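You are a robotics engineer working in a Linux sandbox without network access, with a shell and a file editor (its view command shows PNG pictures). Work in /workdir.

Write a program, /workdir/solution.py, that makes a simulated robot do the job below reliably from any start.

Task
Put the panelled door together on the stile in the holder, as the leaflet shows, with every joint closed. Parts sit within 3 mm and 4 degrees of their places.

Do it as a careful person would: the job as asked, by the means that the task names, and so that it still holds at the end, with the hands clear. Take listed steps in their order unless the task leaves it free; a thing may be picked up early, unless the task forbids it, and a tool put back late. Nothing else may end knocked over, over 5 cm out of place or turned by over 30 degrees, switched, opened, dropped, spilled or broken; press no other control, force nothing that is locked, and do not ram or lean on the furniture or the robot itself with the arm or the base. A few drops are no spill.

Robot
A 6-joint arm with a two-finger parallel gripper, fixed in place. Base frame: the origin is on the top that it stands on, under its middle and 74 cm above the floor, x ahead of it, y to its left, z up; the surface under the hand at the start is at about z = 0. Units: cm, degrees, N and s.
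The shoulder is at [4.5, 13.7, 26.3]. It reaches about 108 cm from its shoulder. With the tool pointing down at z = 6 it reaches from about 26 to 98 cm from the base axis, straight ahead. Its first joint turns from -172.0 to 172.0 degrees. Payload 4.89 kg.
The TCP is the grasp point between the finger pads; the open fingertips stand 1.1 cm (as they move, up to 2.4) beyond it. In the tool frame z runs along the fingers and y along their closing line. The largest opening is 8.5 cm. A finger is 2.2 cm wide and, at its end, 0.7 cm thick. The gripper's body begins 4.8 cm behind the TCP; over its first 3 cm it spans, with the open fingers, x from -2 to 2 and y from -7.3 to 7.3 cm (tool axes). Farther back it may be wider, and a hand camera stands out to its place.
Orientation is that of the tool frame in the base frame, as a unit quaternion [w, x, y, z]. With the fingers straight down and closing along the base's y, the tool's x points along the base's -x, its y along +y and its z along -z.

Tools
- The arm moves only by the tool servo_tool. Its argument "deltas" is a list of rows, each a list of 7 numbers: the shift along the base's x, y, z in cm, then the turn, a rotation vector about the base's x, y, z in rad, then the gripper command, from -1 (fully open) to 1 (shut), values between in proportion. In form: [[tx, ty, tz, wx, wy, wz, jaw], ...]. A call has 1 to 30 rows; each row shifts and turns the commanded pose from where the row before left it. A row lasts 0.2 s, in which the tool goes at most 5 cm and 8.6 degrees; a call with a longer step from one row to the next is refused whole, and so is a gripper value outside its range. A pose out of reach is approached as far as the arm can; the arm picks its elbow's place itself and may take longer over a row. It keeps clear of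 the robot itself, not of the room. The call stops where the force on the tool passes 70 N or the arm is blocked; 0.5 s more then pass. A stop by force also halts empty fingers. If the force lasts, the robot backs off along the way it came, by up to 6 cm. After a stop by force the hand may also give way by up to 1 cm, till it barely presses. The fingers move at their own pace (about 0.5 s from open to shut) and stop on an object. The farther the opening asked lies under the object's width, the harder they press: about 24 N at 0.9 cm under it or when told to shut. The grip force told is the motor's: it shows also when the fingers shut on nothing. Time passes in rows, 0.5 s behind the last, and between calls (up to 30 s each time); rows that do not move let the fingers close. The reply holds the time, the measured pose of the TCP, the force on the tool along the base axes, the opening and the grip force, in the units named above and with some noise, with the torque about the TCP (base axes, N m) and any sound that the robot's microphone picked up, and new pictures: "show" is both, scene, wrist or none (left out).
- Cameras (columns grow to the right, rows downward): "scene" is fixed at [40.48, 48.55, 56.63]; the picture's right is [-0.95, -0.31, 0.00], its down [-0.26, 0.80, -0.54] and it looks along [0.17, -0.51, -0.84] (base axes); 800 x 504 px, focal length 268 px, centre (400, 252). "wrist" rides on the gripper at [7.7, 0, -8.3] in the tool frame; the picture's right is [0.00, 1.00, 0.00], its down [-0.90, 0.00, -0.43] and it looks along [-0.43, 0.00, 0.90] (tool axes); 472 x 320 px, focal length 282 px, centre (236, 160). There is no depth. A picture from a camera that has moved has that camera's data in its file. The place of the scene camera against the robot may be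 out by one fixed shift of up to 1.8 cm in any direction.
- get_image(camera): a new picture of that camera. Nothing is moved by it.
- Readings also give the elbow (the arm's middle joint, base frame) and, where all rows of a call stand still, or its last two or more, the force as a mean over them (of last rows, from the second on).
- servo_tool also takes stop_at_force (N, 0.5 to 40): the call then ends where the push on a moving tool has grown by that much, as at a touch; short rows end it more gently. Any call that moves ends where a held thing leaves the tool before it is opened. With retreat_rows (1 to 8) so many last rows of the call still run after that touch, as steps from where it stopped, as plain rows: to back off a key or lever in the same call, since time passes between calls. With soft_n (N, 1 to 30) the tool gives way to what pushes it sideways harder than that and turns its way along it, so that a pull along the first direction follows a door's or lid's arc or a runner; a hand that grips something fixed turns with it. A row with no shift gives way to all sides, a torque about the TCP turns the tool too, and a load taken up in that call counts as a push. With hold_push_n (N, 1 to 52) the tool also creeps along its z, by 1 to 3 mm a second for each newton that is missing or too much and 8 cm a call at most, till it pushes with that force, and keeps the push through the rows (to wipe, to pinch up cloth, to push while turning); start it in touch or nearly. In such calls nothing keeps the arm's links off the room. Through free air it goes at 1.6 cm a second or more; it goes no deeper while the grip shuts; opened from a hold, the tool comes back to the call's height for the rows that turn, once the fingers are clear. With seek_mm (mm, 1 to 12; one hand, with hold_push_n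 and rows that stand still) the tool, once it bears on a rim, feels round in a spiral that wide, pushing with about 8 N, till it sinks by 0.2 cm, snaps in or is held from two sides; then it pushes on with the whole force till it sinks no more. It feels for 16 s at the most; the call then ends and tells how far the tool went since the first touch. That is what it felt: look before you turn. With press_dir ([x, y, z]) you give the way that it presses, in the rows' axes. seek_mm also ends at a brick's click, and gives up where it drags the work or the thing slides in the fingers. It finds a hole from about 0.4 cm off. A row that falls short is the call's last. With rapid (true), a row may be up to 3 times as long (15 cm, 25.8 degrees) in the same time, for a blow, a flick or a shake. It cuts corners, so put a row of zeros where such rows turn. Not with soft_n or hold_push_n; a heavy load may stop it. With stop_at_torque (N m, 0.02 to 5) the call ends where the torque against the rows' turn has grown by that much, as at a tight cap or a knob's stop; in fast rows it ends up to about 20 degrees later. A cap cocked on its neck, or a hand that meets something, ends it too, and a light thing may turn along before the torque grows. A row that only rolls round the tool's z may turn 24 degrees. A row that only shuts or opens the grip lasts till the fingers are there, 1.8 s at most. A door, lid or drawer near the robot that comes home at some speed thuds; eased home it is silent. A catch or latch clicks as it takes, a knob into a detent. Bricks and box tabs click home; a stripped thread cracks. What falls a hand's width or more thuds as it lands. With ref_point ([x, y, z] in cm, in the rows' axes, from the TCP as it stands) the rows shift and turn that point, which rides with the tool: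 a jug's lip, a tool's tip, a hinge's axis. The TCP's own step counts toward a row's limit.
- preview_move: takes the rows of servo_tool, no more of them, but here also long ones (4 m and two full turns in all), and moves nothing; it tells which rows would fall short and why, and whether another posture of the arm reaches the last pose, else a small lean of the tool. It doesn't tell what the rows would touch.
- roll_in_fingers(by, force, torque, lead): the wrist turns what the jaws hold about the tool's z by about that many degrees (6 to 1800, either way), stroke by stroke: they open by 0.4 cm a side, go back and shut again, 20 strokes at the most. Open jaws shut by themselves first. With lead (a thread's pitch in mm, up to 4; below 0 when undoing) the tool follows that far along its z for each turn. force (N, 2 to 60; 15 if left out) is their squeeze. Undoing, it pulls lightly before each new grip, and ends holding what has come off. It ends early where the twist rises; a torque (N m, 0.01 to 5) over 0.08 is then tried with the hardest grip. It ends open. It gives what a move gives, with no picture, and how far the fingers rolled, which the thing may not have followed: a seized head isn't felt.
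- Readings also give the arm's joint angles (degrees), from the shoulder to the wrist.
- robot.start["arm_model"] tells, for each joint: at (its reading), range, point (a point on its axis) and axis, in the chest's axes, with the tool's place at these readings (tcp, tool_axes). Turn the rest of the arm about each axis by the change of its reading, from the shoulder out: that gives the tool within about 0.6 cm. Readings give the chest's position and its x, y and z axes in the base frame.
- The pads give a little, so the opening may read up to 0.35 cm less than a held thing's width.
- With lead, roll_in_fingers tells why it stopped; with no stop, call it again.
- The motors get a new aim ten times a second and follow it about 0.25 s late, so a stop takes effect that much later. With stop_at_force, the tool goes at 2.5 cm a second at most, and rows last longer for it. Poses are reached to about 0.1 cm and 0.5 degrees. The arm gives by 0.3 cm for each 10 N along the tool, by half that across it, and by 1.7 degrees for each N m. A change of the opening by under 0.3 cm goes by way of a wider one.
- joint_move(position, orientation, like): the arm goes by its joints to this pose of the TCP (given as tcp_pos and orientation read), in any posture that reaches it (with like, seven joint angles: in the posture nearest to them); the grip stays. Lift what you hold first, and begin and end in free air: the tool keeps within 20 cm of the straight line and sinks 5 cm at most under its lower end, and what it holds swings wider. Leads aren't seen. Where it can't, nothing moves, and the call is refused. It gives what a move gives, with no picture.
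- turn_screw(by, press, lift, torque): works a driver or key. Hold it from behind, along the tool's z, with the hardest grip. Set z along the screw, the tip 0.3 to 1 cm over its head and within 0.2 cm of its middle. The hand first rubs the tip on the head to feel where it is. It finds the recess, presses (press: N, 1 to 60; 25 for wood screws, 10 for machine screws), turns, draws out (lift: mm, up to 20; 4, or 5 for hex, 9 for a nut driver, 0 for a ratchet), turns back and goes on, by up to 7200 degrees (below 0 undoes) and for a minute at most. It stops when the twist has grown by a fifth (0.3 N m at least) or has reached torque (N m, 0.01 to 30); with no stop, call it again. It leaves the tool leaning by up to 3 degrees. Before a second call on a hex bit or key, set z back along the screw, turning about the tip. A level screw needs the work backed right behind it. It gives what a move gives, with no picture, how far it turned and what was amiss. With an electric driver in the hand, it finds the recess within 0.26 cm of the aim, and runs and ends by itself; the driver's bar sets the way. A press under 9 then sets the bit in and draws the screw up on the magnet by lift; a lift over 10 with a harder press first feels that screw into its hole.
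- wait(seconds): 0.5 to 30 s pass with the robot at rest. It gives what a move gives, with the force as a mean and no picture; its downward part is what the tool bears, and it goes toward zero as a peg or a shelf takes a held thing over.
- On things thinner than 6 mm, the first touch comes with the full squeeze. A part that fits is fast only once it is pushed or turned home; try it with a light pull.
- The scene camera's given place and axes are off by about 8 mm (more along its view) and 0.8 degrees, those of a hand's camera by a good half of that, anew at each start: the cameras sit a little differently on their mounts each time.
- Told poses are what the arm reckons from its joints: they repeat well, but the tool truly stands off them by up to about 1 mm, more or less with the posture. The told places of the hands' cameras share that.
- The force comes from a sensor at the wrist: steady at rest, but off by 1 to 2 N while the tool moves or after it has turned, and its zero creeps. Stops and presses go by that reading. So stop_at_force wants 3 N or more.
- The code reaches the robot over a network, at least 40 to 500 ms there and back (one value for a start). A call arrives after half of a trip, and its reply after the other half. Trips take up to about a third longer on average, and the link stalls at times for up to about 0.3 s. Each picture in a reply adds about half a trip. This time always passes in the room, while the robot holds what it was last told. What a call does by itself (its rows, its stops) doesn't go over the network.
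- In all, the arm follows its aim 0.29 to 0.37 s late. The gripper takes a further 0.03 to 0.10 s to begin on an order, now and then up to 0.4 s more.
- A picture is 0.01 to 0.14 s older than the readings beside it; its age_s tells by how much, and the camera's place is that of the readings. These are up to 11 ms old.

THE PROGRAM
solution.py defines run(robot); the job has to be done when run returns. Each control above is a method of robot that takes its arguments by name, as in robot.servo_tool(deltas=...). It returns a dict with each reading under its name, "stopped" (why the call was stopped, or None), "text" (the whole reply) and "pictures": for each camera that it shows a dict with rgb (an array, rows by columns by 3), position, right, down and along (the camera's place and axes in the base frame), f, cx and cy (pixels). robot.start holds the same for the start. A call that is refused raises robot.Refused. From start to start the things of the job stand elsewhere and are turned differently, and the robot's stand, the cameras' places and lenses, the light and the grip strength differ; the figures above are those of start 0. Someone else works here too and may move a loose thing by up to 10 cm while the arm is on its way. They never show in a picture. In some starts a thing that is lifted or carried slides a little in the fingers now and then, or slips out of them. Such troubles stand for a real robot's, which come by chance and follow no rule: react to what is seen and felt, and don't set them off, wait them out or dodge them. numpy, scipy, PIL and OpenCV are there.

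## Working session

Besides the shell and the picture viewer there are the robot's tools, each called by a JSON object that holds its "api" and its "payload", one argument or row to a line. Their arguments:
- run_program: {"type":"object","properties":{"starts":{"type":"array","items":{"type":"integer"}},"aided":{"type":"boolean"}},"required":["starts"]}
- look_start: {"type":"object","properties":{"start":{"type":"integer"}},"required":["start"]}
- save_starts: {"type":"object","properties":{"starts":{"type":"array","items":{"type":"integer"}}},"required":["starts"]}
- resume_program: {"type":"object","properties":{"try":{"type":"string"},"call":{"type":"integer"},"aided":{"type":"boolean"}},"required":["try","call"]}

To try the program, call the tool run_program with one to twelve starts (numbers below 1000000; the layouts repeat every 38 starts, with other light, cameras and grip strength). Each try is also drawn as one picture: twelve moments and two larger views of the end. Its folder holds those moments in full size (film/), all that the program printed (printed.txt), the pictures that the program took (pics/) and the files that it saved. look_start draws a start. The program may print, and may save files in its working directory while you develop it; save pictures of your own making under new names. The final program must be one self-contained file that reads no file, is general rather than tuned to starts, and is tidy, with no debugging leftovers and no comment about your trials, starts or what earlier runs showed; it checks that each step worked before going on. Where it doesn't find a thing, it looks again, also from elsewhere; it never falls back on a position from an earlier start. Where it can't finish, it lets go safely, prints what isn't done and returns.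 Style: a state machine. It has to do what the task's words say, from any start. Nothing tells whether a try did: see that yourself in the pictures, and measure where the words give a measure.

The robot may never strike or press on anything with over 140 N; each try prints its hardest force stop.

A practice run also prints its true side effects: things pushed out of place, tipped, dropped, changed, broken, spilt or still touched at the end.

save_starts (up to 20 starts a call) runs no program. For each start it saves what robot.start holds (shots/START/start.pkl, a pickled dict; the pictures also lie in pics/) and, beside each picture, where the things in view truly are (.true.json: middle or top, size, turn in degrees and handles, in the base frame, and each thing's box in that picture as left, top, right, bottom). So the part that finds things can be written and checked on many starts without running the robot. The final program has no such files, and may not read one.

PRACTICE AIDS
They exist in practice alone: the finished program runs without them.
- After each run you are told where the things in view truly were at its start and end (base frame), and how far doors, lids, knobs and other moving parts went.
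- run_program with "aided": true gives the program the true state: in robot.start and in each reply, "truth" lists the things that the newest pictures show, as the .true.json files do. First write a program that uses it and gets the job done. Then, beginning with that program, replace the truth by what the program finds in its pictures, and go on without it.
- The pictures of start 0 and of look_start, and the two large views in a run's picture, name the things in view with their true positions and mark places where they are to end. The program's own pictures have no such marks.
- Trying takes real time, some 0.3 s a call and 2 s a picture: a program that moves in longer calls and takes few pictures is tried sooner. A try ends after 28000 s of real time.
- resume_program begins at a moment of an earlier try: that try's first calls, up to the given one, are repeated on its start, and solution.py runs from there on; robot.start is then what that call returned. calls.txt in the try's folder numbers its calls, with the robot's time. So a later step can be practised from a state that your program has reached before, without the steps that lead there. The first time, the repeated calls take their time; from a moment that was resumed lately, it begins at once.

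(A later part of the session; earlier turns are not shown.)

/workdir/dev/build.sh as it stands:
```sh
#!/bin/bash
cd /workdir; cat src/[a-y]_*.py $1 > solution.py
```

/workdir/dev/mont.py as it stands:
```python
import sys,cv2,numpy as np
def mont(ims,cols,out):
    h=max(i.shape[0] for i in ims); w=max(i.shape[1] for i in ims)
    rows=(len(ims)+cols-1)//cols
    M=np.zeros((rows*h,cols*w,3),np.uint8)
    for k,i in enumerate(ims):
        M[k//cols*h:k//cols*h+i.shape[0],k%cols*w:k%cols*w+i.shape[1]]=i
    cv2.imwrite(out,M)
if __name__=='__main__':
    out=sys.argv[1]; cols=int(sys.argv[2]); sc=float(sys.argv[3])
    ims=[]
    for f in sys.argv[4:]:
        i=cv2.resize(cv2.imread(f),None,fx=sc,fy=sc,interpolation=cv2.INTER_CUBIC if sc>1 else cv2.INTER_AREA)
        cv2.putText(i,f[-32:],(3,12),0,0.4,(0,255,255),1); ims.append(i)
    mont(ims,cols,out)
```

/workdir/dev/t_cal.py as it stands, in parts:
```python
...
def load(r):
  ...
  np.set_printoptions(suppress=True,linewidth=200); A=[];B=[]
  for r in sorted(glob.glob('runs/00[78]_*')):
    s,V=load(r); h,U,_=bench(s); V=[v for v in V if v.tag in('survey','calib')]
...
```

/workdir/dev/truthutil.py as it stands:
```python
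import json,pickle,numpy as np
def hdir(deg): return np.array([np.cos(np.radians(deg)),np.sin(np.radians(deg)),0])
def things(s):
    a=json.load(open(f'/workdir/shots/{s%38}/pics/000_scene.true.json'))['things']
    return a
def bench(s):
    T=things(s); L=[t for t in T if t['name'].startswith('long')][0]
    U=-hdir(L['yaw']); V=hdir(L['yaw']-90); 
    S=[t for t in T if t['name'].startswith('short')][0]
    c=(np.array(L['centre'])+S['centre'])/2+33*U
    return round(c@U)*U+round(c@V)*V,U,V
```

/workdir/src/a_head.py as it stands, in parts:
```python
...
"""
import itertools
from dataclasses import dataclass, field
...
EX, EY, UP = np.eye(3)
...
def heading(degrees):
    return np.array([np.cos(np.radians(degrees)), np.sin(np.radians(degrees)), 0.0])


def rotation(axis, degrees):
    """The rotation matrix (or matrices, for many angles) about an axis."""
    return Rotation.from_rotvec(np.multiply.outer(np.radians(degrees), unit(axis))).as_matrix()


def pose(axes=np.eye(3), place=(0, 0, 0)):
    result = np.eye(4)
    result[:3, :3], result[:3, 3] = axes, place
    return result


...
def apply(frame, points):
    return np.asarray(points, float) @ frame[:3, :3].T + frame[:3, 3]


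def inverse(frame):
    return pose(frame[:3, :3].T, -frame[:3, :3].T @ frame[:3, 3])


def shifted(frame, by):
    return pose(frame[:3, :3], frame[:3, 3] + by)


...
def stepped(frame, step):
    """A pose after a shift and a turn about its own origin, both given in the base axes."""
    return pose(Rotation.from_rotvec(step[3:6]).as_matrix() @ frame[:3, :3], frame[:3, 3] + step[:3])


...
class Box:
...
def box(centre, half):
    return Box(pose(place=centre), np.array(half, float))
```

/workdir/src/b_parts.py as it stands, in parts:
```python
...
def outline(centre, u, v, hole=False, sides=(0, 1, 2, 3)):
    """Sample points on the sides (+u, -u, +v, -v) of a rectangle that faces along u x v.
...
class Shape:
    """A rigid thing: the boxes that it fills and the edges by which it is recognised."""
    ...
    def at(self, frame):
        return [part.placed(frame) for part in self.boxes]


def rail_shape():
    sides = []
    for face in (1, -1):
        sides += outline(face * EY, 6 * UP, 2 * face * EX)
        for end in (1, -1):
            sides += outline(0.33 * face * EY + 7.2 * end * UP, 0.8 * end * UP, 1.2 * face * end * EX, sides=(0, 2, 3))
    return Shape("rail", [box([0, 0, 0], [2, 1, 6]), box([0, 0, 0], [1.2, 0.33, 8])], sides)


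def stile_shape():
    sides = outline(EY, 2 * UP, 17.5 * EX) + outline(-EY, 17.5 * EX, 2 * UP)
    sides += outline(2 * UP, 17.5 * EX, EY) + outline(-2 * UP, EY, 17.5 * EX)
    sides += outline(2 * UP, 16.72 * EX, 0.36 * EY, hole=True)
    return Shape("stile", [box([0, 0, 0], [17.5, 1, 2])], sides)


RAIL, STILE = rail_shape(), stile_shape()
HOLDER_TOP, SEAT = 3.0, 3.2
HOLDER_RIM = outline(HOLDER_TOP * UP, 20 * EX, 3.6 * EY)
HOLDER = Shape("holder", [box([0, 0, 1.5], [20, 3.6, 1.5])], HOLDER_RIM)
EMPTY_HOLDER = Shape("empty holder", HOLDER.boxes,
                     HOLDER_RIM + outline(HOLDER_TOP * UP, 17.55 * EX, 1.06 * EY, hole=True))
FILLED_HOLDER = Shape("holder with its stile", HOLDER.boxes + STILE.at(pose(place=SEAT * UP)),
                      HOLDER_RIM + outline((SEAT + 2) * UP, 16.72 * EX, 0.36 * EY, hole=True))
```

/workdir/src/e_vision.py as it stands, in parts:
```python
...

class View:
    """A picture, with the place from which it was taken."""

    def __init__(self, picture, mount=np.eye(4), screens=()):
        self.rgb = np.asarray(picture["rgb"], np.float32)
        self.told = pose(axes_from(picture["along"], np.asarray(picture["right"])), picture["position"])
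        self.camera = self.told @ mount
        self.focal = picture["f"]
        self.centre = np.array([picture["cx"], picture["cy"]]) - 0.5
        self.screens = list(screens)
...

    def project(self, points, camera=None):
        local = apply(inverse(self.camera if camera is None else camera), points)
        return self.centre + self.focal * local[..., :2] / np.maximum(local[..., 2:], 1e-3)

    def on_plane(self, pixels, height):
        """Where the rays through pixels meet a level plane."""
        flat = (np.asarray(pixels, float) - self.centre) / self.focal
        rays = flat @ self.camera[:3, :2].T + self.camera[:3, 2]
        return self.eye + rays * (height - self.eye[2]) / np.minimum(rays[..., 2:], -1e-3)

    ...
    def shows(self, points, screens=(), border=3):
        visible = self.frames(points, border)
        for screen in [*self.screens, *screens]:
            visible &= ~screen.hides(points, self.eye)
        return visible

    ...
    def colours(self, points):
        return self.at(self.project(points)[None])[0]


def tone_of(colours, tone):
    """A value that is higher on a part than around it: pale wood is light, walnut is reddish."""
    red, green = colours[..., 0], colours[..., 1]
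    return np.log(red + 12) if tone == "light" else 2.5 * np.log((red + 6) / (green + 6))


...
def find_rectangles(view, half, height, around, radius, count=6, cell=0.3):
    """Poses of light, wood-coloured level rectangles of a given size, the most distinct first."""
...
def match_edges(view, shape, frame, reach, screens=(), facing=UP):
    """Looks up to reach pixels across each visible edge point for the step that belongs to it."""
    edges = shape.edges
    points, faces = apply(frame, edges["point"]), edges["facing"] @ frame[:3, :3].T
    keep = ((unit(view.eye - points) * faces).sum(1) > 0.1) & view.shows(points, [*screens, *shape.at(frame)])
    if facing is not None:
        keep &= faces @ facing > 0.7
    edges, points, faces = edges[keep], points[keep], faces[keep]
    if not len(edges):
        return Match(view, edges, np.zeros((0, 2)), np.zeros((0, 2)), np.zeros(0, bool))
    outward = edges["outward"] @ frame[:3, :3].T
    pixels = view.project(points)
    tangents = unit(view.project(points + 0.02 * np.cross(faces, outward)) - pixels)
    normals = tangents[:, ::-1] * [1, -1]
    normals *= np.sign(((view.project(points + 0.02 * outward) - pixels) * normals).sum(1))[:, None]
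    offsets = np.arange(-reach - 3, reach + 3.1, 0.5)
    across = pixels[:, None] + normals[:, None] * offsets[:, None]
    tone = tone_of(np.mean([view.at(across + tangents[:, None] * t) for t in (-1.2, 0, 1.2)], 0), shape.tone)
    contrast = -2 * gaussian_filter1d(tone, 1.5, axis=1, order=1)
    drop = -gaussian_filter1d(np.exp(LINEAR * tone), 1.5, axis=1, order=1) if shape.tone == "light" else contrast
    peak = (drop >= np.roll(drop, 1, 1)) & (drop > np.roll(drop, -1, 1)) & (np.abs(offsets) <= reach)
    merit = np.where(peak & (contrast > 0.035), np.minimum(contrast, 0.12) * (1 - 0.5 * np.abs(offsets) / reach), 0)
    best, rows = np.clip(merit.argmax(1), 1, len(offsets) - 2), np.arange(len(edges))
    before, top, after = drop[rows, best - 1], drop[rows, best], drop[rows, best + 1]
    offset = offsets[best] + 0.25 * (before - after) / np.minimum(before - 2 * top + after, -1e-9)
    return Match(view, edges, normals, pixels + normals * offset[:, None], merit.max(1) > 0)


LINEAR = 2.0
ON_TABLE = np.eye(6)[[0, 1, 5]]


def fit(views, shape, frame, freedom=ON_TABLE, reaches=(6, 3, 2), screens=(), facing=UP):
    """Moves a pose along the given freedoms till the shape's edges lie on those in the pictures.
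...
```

View /workdir/view/m1.png

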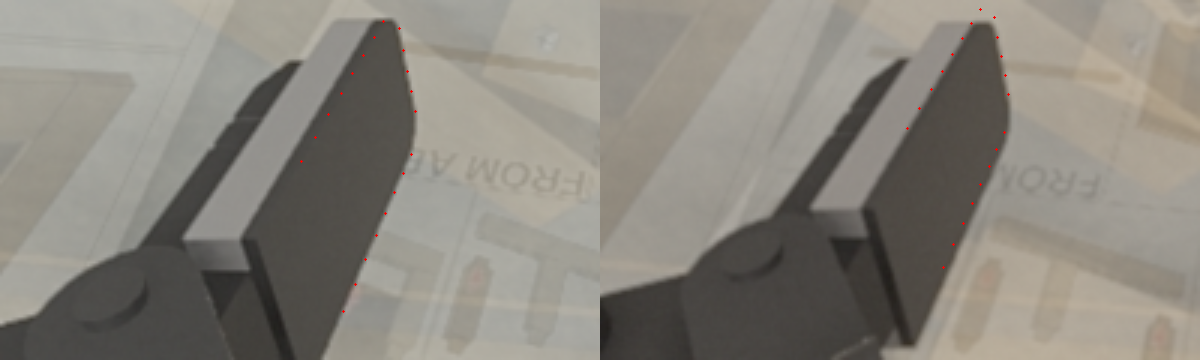

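```bash
cd /workdir; python3 - <<'E'
p='src/e_vision.py'; s=open(p).read()
s=s.replace("np.exp(LINEAR * tone)","np.exp(GAMMA * tone)").replace("LINEAR = 2.0\nON_TABLE = np.eye(6)[[0, 1, 5]]\n\n\n","")
s=s.replace('''class View:
''','''GAMMA = 2.2
ON_TABLE = np.eye(6)[[0, 1, 5]]


class View:
''')
open(p,'w').write(s)
p='src/b_parts.py'; s=open(p).read()
s=s.replace('''RAIL, STILE = rail_shape(), stile_shape()
''','''def panel_shape(name, half_width):
    sides = outline(0.23 * EY, 6.75 * UP, half_width * EX, sides=(2, 3))
    sides += outline(-0.23 * EY, 6.75 * UP, -half_width * EX, sides=(2, 3))
    sides += outline(6.7 * UP, half_width * EX, 0.27 * EY)
    boxes = [box([0, 0, 0], [half_width, 0.2, 6.7]), box([0, 0, 0], [half_width - 2, 0.7, 4.7])]
    return Shape(name, boxes, sides, tone="reddish")


def finger_shape():
    """The dark pads of the open fingers, in the tool frame."""
    sides = []
    for side in (1, -1):
        sides += outline(np.array([0, 4.26 * side, -0.5]), 1.6 * UP, -1.1 * side * EX, True, (0, 2 + (side < 0)))
        sides += outline(np.array([0, 4.39 * side, -0.5]), 1.6 * UP, -1.1 * side * EX, True, (2 + (side > 0),))
    return Shape("fingers", [], sides)


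RAIL, STILE, FINGERS = rail_shape(), stile_shape(), finger_shape()
LONG_PANEL, SHORT_PANEL = panel_shape("long panel", 8.2), panel_shape("short panel", 4.7)
PANEL_IN_RACK = 8.55
LEAFLET_PAGE = pose(rotation(EX, -27), [0, -2.9, 13.25])
LEAFLET = [Box(LEAFLET_PAGE, np.array([21.5, 1, 15.3])),
           Box(pose(rotation(EX, 12.5), [0, 6.7, 13.25]), np.array([21.5, 1, 14]))]
''')
open(p,'w').write(s)
E
cat > src/f_find.py <<'E'
# ---------------------------------------------------------------------------------------------
# Finding things in pictures
# ---------------------------------------------------------------------------------------------

FLAT = rotation(EX, 90)
LIES = {  # shape: (half size of the upper face, its height, the part's axes) for each way to lie
    RAIL: [((6, 2), 2, rotation(UP, 90) @ FLAT), ((6, 1), 4, rotation(EY, -90))],
    STILE: [((17.5, 2), 2, FLAT), ((17.5, 1), 4, rotation(EX, 180))],
}


def calibrate(views, tools, shape, frame):
    """How the wrist camera truly sits, and the holder's pose, from views of the holder and the open fingers."""
    mount = np.eye(4)
    for reach in (12, 6, 3, 2, 2):
        holder = [match_edges(view, shape, frame, reach) for view in views]
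        fingers = [(match_edges(view.bare(), FINGERS, tool, reach, facing=None), tool)
                   for view, tool in zip(views, tools) if reach < 6]

        def errors(x):
            camera, moved = stepped(mount, x[:6]), stepped(frame, np.r_[x[6:9], 0, 0, x[9]])
            pairs = [(match, moved) for match in holder] + fingers
            return np.concatenate([m.errors(at, m.view.told @ camera)[m.found] for m, at in pairs] + [x])

        x = least_squares(errors, np.zeros(10), loss="cauchy", f_scale=reach / 5, max_nfev=15).x
        mount, frame = stepped(mount, x[:6]), stepped(frame, np.r_[x[6:9], 0, 0, x[9]])
        for view in views:
            view.camera = view.told @ mount
    return mount, frame


def find_lying(view, shape, around, radius, screens=()):
    """Poses, with their support, of the parts of one shape that lie on the bench near a point."""
    found = []
    for half, height, axes in LIES[shape]:
        for score, top in find_rectangles(view, half, height, around, radius):
            if score > 0.42:
                frame, support, sides = fit([view], shape, top @ pose(axes, -UP * height / 2), screens=screens)
                if support > 0.68 and sides >= 4:
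                    found.append((support, frame))
    return found


def best_overlap(views, stands_out, half, frames):
    """Of many poses of an upright rectangle, the one that covers just what stands out, and how well."""
    corners = np.array([(x, 0, z) for x in np.linspace(-1, 1, 9) for z in np.linspace(-1, 1, 7)])
    rim = corners[np.abs(corners).max(1) == 1]
    frames = np.array(frames)
    score = np.zeros(len(frames))
    for view in views:
        mask = stands_out(cv2.GaussianBlur(view.rgb, (0, 0), 1))
        for grow, worth in ((-0.8, (-0.5, 1)), (1.0, (0, -0.6))):
            points = np.einsum("nij,kj->nki", frames[:, :3, :3], rim * (np.array(half) + grow)) + frames[:, None, :3, 3]
            column, row = np.clip(view.project(points).round(), 0, np.array(mask.shape[::-1]) - 1).astype(int).T
            score += (np.take(worth, mask[row, column]).T * view.shows(points)).mean(1) / len(views)
    return frames[score.argmax()], score.max()


def search_upright(views, stands_out, half, inner, start, spans):
    """Searches places and headings round a pose, in ever finer grids, for an upright rectangle."""
    score = 0
    for counts, steps in spans:
        grid = itertools.product(*(np.arange(-n, n + 1) * step for n, step in zip(counts, steps)))
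        turns = {turn: rotation(UP, turn) for turn in np.arange(-counts[2], counts[2] + 1) * steps[2]}
        frames = [start @ pose(turns[turn], [x, y, 0]) @ inner for x, y, turn in grid]
        best, score = best_overlap(views, stands_out, half, frames)
        start = best @ inverse(inner)
    return start, score


def is_walnut(rgb):
    red, green, _ = np.moveaxis((rgb + 4) / (np.median(rgb[::4, ::4], axis=(0, 1)) + 4), -1, 0)
    return (red > 1.24 * green) & (green < 0.85) & (red > 0.25)


def is_paper(rgb):
    red, _, blue = np.moveaxis((rgb + 4) / (np.percentile(rgb[::4, ::4], 40, axis=(0, 1)) + 4), -1, 0)
    return (blue > 1.45) & (blue > 0.85 * red)


def walnut_place(view):
    """Roughly where the largest patch of walnut in a picture stands, and its size in pixels."""
    mask = is_walnut(cv2.GaussianBlur(view.rgb, (0, 0), 1)).astype(np.uint8)
    mask = cv2.morphologyEx(mask, cv2.MORPH_OPEN, np.ones((5, 5), np.uint8))
    count, _, stats, centres = cv2.connectedComponentsWithStats(cv2.dilate(mask, np.ones((61, 61), np.uint8)))
    if count < 2:
        return None, 0
    largest = 1 + stats[1:, cv2.CC_STAT_AREA].argmax()
    return view.on_plane(centres[largest], PANEL_IN_RACK + 1.5) * [1, 1, 0], stats[largest, cv2.CC_STAT_AREA]


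def find_panel(views, shape, around):
    """The pose of a panel that stands near a pose on the bench, or None."""
    spans = [((8, 8, 6), (1.2, 1.2, 15)), ((4, 4, 4), (0.3, 0.3, 2))]
    raised = pose(place=PANEL_IN_RACK * UP)
    frame, score = search_upright(views, is_walnut, shape.boxes[0].half, raised, around, spans)
    frame, support, _ = fit(views, shape, frame @ raised, facing=None)
    return frame, score, support


def groove_depth(view, frame, outward, along, half_length):
    """How much darker the middle of a part's narrow face is than both its lips; grooves give over 0.2."""
    across = np.cross(outward, along)
    line = 2 * outward + np.outer(np.linspace(-half_length, half_length, 25), along)
    light = {offset: np.median(tone_of(view.colours(apply(frame, line + offset * across)), "light"))
             for offset in (-0.65, -0.2, -0.1, 0, 0.1, 0.2, 0.65)}
    return min(light.pop(-0.65), light.pop(0.65)) - min(light.values())


def mortise_side(view, frame):
    """Above 0 if a stile's middle mortise shows as a dark patch at +x in its groove, below 0 if at -x."""
    eye = apply(inverse(frame), view.eye)

    def light(start, end):
        x = np.linspace(start, end, 12)
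        x += (eye[0] - x) * GROOVE_DEPTH / (eye[2] - 2 + GROOVE_DEPTH)
        mouth = [(at, y * np.sign(eye[1]), 2) for at in x for y in (0, 0.1, 0.2)]
        return tone_of(view.colours(apply(frame, mouth)), "light").mean()

    def darkness(x):
        return min(light(x - 2.3, x - 1.4) - light(x - 1, x), light(x + 1.4, x + 2.3) - light(x, x + 1))

    return darkness(MIDDLE_MORTISE) - darkness(-MIDDLE_MORTISE)


E
sed -i 's/^HOLDER_TOP, SEAT = 3.0, 3.2/GROOVE_DEPTH, MIDDLE_MORTISE, END_MORTISE = 0.8, 3.5, 15.5\nHOLDER_TOP, SEAT = 3.0, 3.2/' src/b_parts.py
python3 - <<'E'
p='/workdir/src/e_vision.py'; s=open(p).read()
s=s.replace('''    def project(self''','''    def bare(self):
        """The same view with nothing counted as hidden by the fingers."""
        view = copy.copy(self)
        view.screens = []
        return view

    def project(self''')
open(p,'w').write(s)
p='/workdir/src/a_head.py'; s=open(p).read()
s=s.replace("import itertools","import copy\nimport itertools"); open(p,'w').write(s)
p='/workdir/src/b_parts.py'; s=open(p).read()
s=s.replace("""        sides += outline(face * EY, 6 * UP, 2 * face * EX)
""","""        sides += outline(face * EY, 6 * UP, 2 * face * EX) + outline(2 * face * EX, face * EY, 6 * UP)
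"""); open(p,'w').write(s)
E
cat > dev/t_find.py <<'E'
from t_cal import *
np.set_printoptions(suppress=True,linewidth=200)
yaw=lambda T:np.degrees(np.arctan2(T[1,0],T[0,0]))
def cmp(T,TT):
    t=min(TT,key=lambda t:np.linalg.norm(T[:3,3]-t['centre'])); return '%s %.2f/%.1f'%(t['name'][:4],np.linalg.norm(T[:3,3]-off-t['centre']),(yaw(T)-t['yaw']+90)%180-90)
for r in sorted(glob.glob('runs/00[78]_*')):
    s,A=load(r); h,U,Vv=bench(s); V=[v for v in A if v.tag in('survey','calib')]; TT=sum([v.truth for v in A],[])
    shape=FILLED_HOLDER if things(s)[6]['centre'][2]>3 else EMPTY_HOLDER
    sc,H=find_rectangles(V[2],(20,3.6),3,h,10)[0]; H=shifted(H,-3*UP)
    M,H=calibrate(V,[v.tool for v in V],HOLDER,H); off=(H[:3,3]-h)*[1,1,0]
    for v in A: v.camera=v.told@M
    print(s,'H',(H[:3,3]-h).round(2),[round(fit(V,sh,H,reaches=(2,))[1],2) for sh in(EMPTY_HOLDER,FILLED_HOLDER)],end=' | ')
    if 'p' in sys.argv[1]:
      for v in V[:2]:
        print([(round(a,2),cmp(f,TT)) for sh in (RAIL,STILE) for a,f in find_lying(v,sh,v.on_plane(v.centre,0),40,HOLDER.at(H))],end='')
    H0=pose(np.column_stack([U,Vv,UP]),h)
    if 'l' in sys.argv[1]:
      t=time.time()
      L,sc=search_upright(V,is_paper,[21,0,14.85],LEAFLET_PAGE,H0@pose(rotation(UP,180),[0,-24,0]),[((14,4,3),(4,3,10)),((4,4,4),(.7,.6,1.5))])
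      print(cmp(L,TT),round(sc,2),round(time.time()-t,1),end=' ')
      p,n=max([walnut_place(v) for v in V[:2]],key=lambda a:a[1]); print(apply(inverse(H0),p).round(0),n,end=' ')
      for sh in (LONG_PANEL,SHORT_PANEL):
        f,a,b=find_panel([A[6],A[0]],sh,pose(H0[:3,:3],p)); print(apply(inverse(H0),f[:3,3]-off)[:2].round(2),round((yaw(f)-yaw(H0)+90)%180-90,1),round(a,2),round(b,2),end=' ')
    if 'g' in sys.argv[1]:
      for v in A:
        if v.tag.startswith('side'):
            c=np.array(eval(v.tag[5:v.tag.index(']')+1])); F=find_lying(v,RAIL,c,3,HOLDER.at(H))
            if not F: print('lost',end=' '); continue
            a,f=F[0]; sd=np.sign((v.eye-c)@f[:3,0]); print('%s:%.2f(%.1f)'%(v.tag[-2:],groove_depth(v,f,sd*EX,UP,4.5),a),end=' ')
        if v.tag in('flat','stand'):
            t=things(s)[0 if v.tag=='flat' else 6]; c=np.array(t['centre']); F=[f for w in V[:3] for f in find_lying(w,STILE,c,3,HOLDER.at(H))]
            a,f=F[0]
            if v.tag=='flat':
                if (v.eye-c)@f[:3,2]<0: f=f@pose(rotation(EY,180))
                f=fit([v],STILE,f,reaches=(4,2))[0]
            else: f=f@pose(rotation(EX,180))
            print(v.tag,'g%.2f m%.2f'%(groove_depth(v,f,UP,EX,7),mortise_side(v,f)*np.sign(f[:3,0]@heading(t['yaw']))),end=' ')
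    print()
E
dev/build.sh; time python3 dev/t_find.py p; python3 dev/t_find.py l | cut -d'|' -f2;  python3 dev/t_find.py g | cut -d'|' -f2
```

```text
11 H [ 0.14  0.09 -0.05] [1.0, 0.5] | [(1.0, 'door 0.06/-0.3')][(1.0, 'end  0.00/-0.6'), (0.94, 'end  0.05/-0.4'), (0.95, 'twin 0.08/-0.4')]
36 H [ 0.1  -0.15 -0.07] [0.59, 0.96] | [(0.99, 'end  0.06/0.5'), (1.0, 'door 0.05/0.3')][(1.0, 'twin 0.10/-0.5'), (1.0, 'end  0.04/0.4'), (0.99, 'end  0.09/-0.5')]
12 H [-0.14  0.04 -0.04] [1.0, 0.5] | [(0.98, 'end  0.07/-0.6'), (0.75, 'door 11.43/-0.3'), (1.0, 'door 0.04/-0.1'), (1.0, 'door 0.05/-0.3')][(0.99, 'end  0.06/-0.4'), (0.97, 'end  0.04/-0.5'), (0.95, 'twin 0.05/0.4'), (0.75, 'door 11.52/-0.3'), (0.7, 'door 8.56/-0.4')]
15 H [ 0.    0.06 -0.04] [1.0, 0.5] | [(0.95, 'end  0.05/-0.0'), (1.0, 'door 0.05/-0.1')][(0.94, 'end  0.05/-0.0'), (0.95, 'end  0.02/0.1'), (0.95, 'twin 0.02/-0.0')]
19 H [ 0.13 -0.05 -0.05] [0.56, 0.99] | [(0.7, 'door 13.58/0.1'), (0.72, 'door 14.07/-0.1'), (1.0, 'door 0.13/0.4'), (0.74, 'door 3.62/0.1'), (0.69, 'door 5.63/0.1'), (0.73, 'door 3.33/0.1')][(0.97, 'end  0.04/0.4'), (0.94, 'end  0.06/-0.1'), (0.95, 'twin 0.01/0.1'), (0.69, 'end  13.93/-0.8')]
2 H [ 0.03 -0.08 -0.07] [0.57, 1.0] | [(0.72, 'door 14.07/-0.2'), (0.7, 'door 13.63/0.1'), (1.0, 'door 0.11/0.2'), (0.74, 'door 3.64/0.0'), (0.73, 'door 3.37/0.0')][(0.96, 'end  0.01/-0.4'), (0.94, 'end  0.03/-0.3'), (0.95, 'twin 0.07/0.2'), (0.69, 'door 14.37/0.0')]
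22 H [-0.09  0.05 -0.07] [1.0, 0.5] | [(0.96, 'end  0.15/-0.0'), (1.0, 'door 0.06/-0.2')][(0.97, 'end  0.06/0.1'), (0.96, 'end  0.10/-0.3'), (0.96, 'twin 0.03/0.0')]
29 H [-0.01  0.11 -0.22] [1.0, 0.5] | [(0.9, 'end  0.13/0.0'), (0.75, 'door 11.47/-0.4'), (1.0, 'door 0.04/-0.2')][(0.94, 'end  0.02/0.1'), (0.95, 'twin 0.05/-0.6'), (0.95, 'end  0.11/-0.1')]
3 H [ 0.11 -0.03 -0.19] [0.98, 0.48] | [(0.94, 'end  0.11/-0.7'), (0.75, 'door 8.78/-7.9'), (1.0, 'door 0.08/-0.1'), (1.0, 'door 0.12/0.2')][(0.97, 'end  0.04/-0.6'), (0.94, 'end  0.06/-0.5'), (0.95, 'twin 0.03/0.4')]
33 H [-0.01  0.17 -0.01] [0.58, 1.0] | [(0.94, 'end  0.06/-0.2'), (0.72, 'door 14.06/-0.0'), (0.7, 'end  13.27/3.1'), (1.0, 'door 0.02/-0.3'), (0.74, 'door 3.58/-0.0'), (0.7, 'door 4.65/0.0')][(0.95, 'end  0.04/-0.1'), (0.95, 'twin 0.09/-0.4'), (0.98, 'end  0.08/0.4'), (0.69, 'end  12.53/3.2')]
4 H [-0.1   0.09 -0.14] [0.59, 1.0] | [(0.96, 'end  0.10/0.2'), (0.71, 'door 14.04/0.1'), (0.7, 'end  11.30/21.3'), (1.0, 'door 0.06/0.4'), (0.74, 'door 3.56/0.0'), (0.73, 'door 3.26/0.1')][(0.98, 'end  0.13/0.1'), (0.98, 'end  0.05/0.1'), (0.95, 'twin 0.09/0.5')]
9 H [-0.16  0.06 -0.02] [0.99, 0.49] | [(1.0, 'end  0.08/0.2'), (0.75, 'long 11.23/9.8'), (1.0, 'door 0.07/0.5'), (1.0, 'door 0.04/0.4')][(1.0, 'end  0.05/0.5'), (1.0, 'end  0.07/0.0'), (0.96, 'twin 0.08/-0.2')]
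 leaf 13.41/4.0 0.07 0.5 [ 23. -16.   0.] 23167 [ 13.71 -16.1 ] -4.6 0.02 0.54 [ 12.48 -24.6 ] -62.0 0.0 0.0 
 leaf 13.30/-0.5 0.12 0.4 [-32.  -0.   0.] 22350 [-32.91  -4.58] -0.5 0.75 0.81 [-32.92   4.46] 0.2 0.82 0.89 
 leaf 13.31/2.5 0.14 0.4 [-33.   0.   0.] 23797 [-32.93  -4.53] -0.1 0.44 0.77 [-32.79   4.57] 2.7 0.75 0.6 
 leaf 13.43/-1.5 0.09 0.4 [-32.  -0.   0.] 22750 [-36.67   4.44] 0.1 0.28 0.41 [-33.04   4.47] 0.6 0.79 0.71 
 leaf 14.86/0.5 0.09 0.4 [-33.  -0.   0.] 22731 [-32.68  -4.61] -1.4 0.64 0.48 [-32.94   4.55] 2.6 0.79 0.62 
 leaf 13.31/0.5 0.16 0.4 [ 27. -19.   0.] 26367 [ 33.27 -16.57] -23.0 0.05 0.0 [ 24.85 -15.77] 31.2 0.04 1.0 
 leaf 13.31/-0.0 0.13 0.4 [ 29. -18.   0.] 24896 [20.35 -8.91] -90.0 0.06 0.2 [ 17.95 -26.48] 82.0 0.0 0.0 
 leaf 13.32/-0.5 0.13 0.4 [-32.  -0.   0.] 21823 [-32.8   -4.64] -1.1 0.62 0.48 [-29.32  -4.58] -2.7 0.72 0.36 
 leaf 13.30/0.0 0.18 0.4 [ 26. -18.   0.] 24214 [ 28.2 -19.1] -46.4 0.09 0.23 [ 31.   -17.18] -45.5 0.14 0.36 
 leaf 13.33/2.0 0.18 0.4 [-33.  -0.   0.] 23630 [-32.73  -4.63] -1.1 0.8 0.56 [-33.04   4.44] 0.0 0.81 0.75 
 leaf 13.34/0.0 0.17 0.4 [-33.  -0.   0.] 23372 [-32.66  -4.58] -1.2 0.8 0.51 [-33.03   4.48] 0.2 0.79 0.83 
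 leaf 13.32/1.0 0.17 0.4 [-33.  -0.   0.] 21816 [-32.91  -4.57] -0.0 0.67 0.76 [-33.04   4.42] 0.3 0.83 0.64 
  1:0.50(0.9) -1:-0.11(0.8)  1:0.43(1.0)  1:0.50(0.9) -1:0.46(0.8) flat g0.67 m0.23 
real	0m28.608s
user	0m33.731s
sys	0m2.123s
Traceback (most recent call last):
  File "/workdir/dev/t_find.py", line 32, in <module>
    a,f=F[0]
        ~^^^
IndexError: list index out of range
```

```bash
cd /workdir; cat > dev/t_pan.py <<'E'
from t_cal import *
from mont import mont
ims=[]
for r in ['runs/008_start15','runs/008_start29','runs/008_start12']:
    s,A=load(r); v=A[6]
    ims.append(A[0].rgb[...,::-1].astype('u1'))
    i=v.rgb[...,::-1].astype('u1').copy(); m=is_walnut(cv2.GaussianBlur(v.rgb,(0,0),1)).astype('u1')
    cv2.drawContours(i,cv2.findContours(m,1,1)[0],-1,(0,255,0),1); ims.append(i)
    ims.append(np.dstack([np.clip(tone_of(v.rgb,'reddish')*200,0,255).astype('u1')]*3))
mont(ims,3,'view/m1.png')
E
python3 dev/t_pan.py
```

```text
(no output)
```

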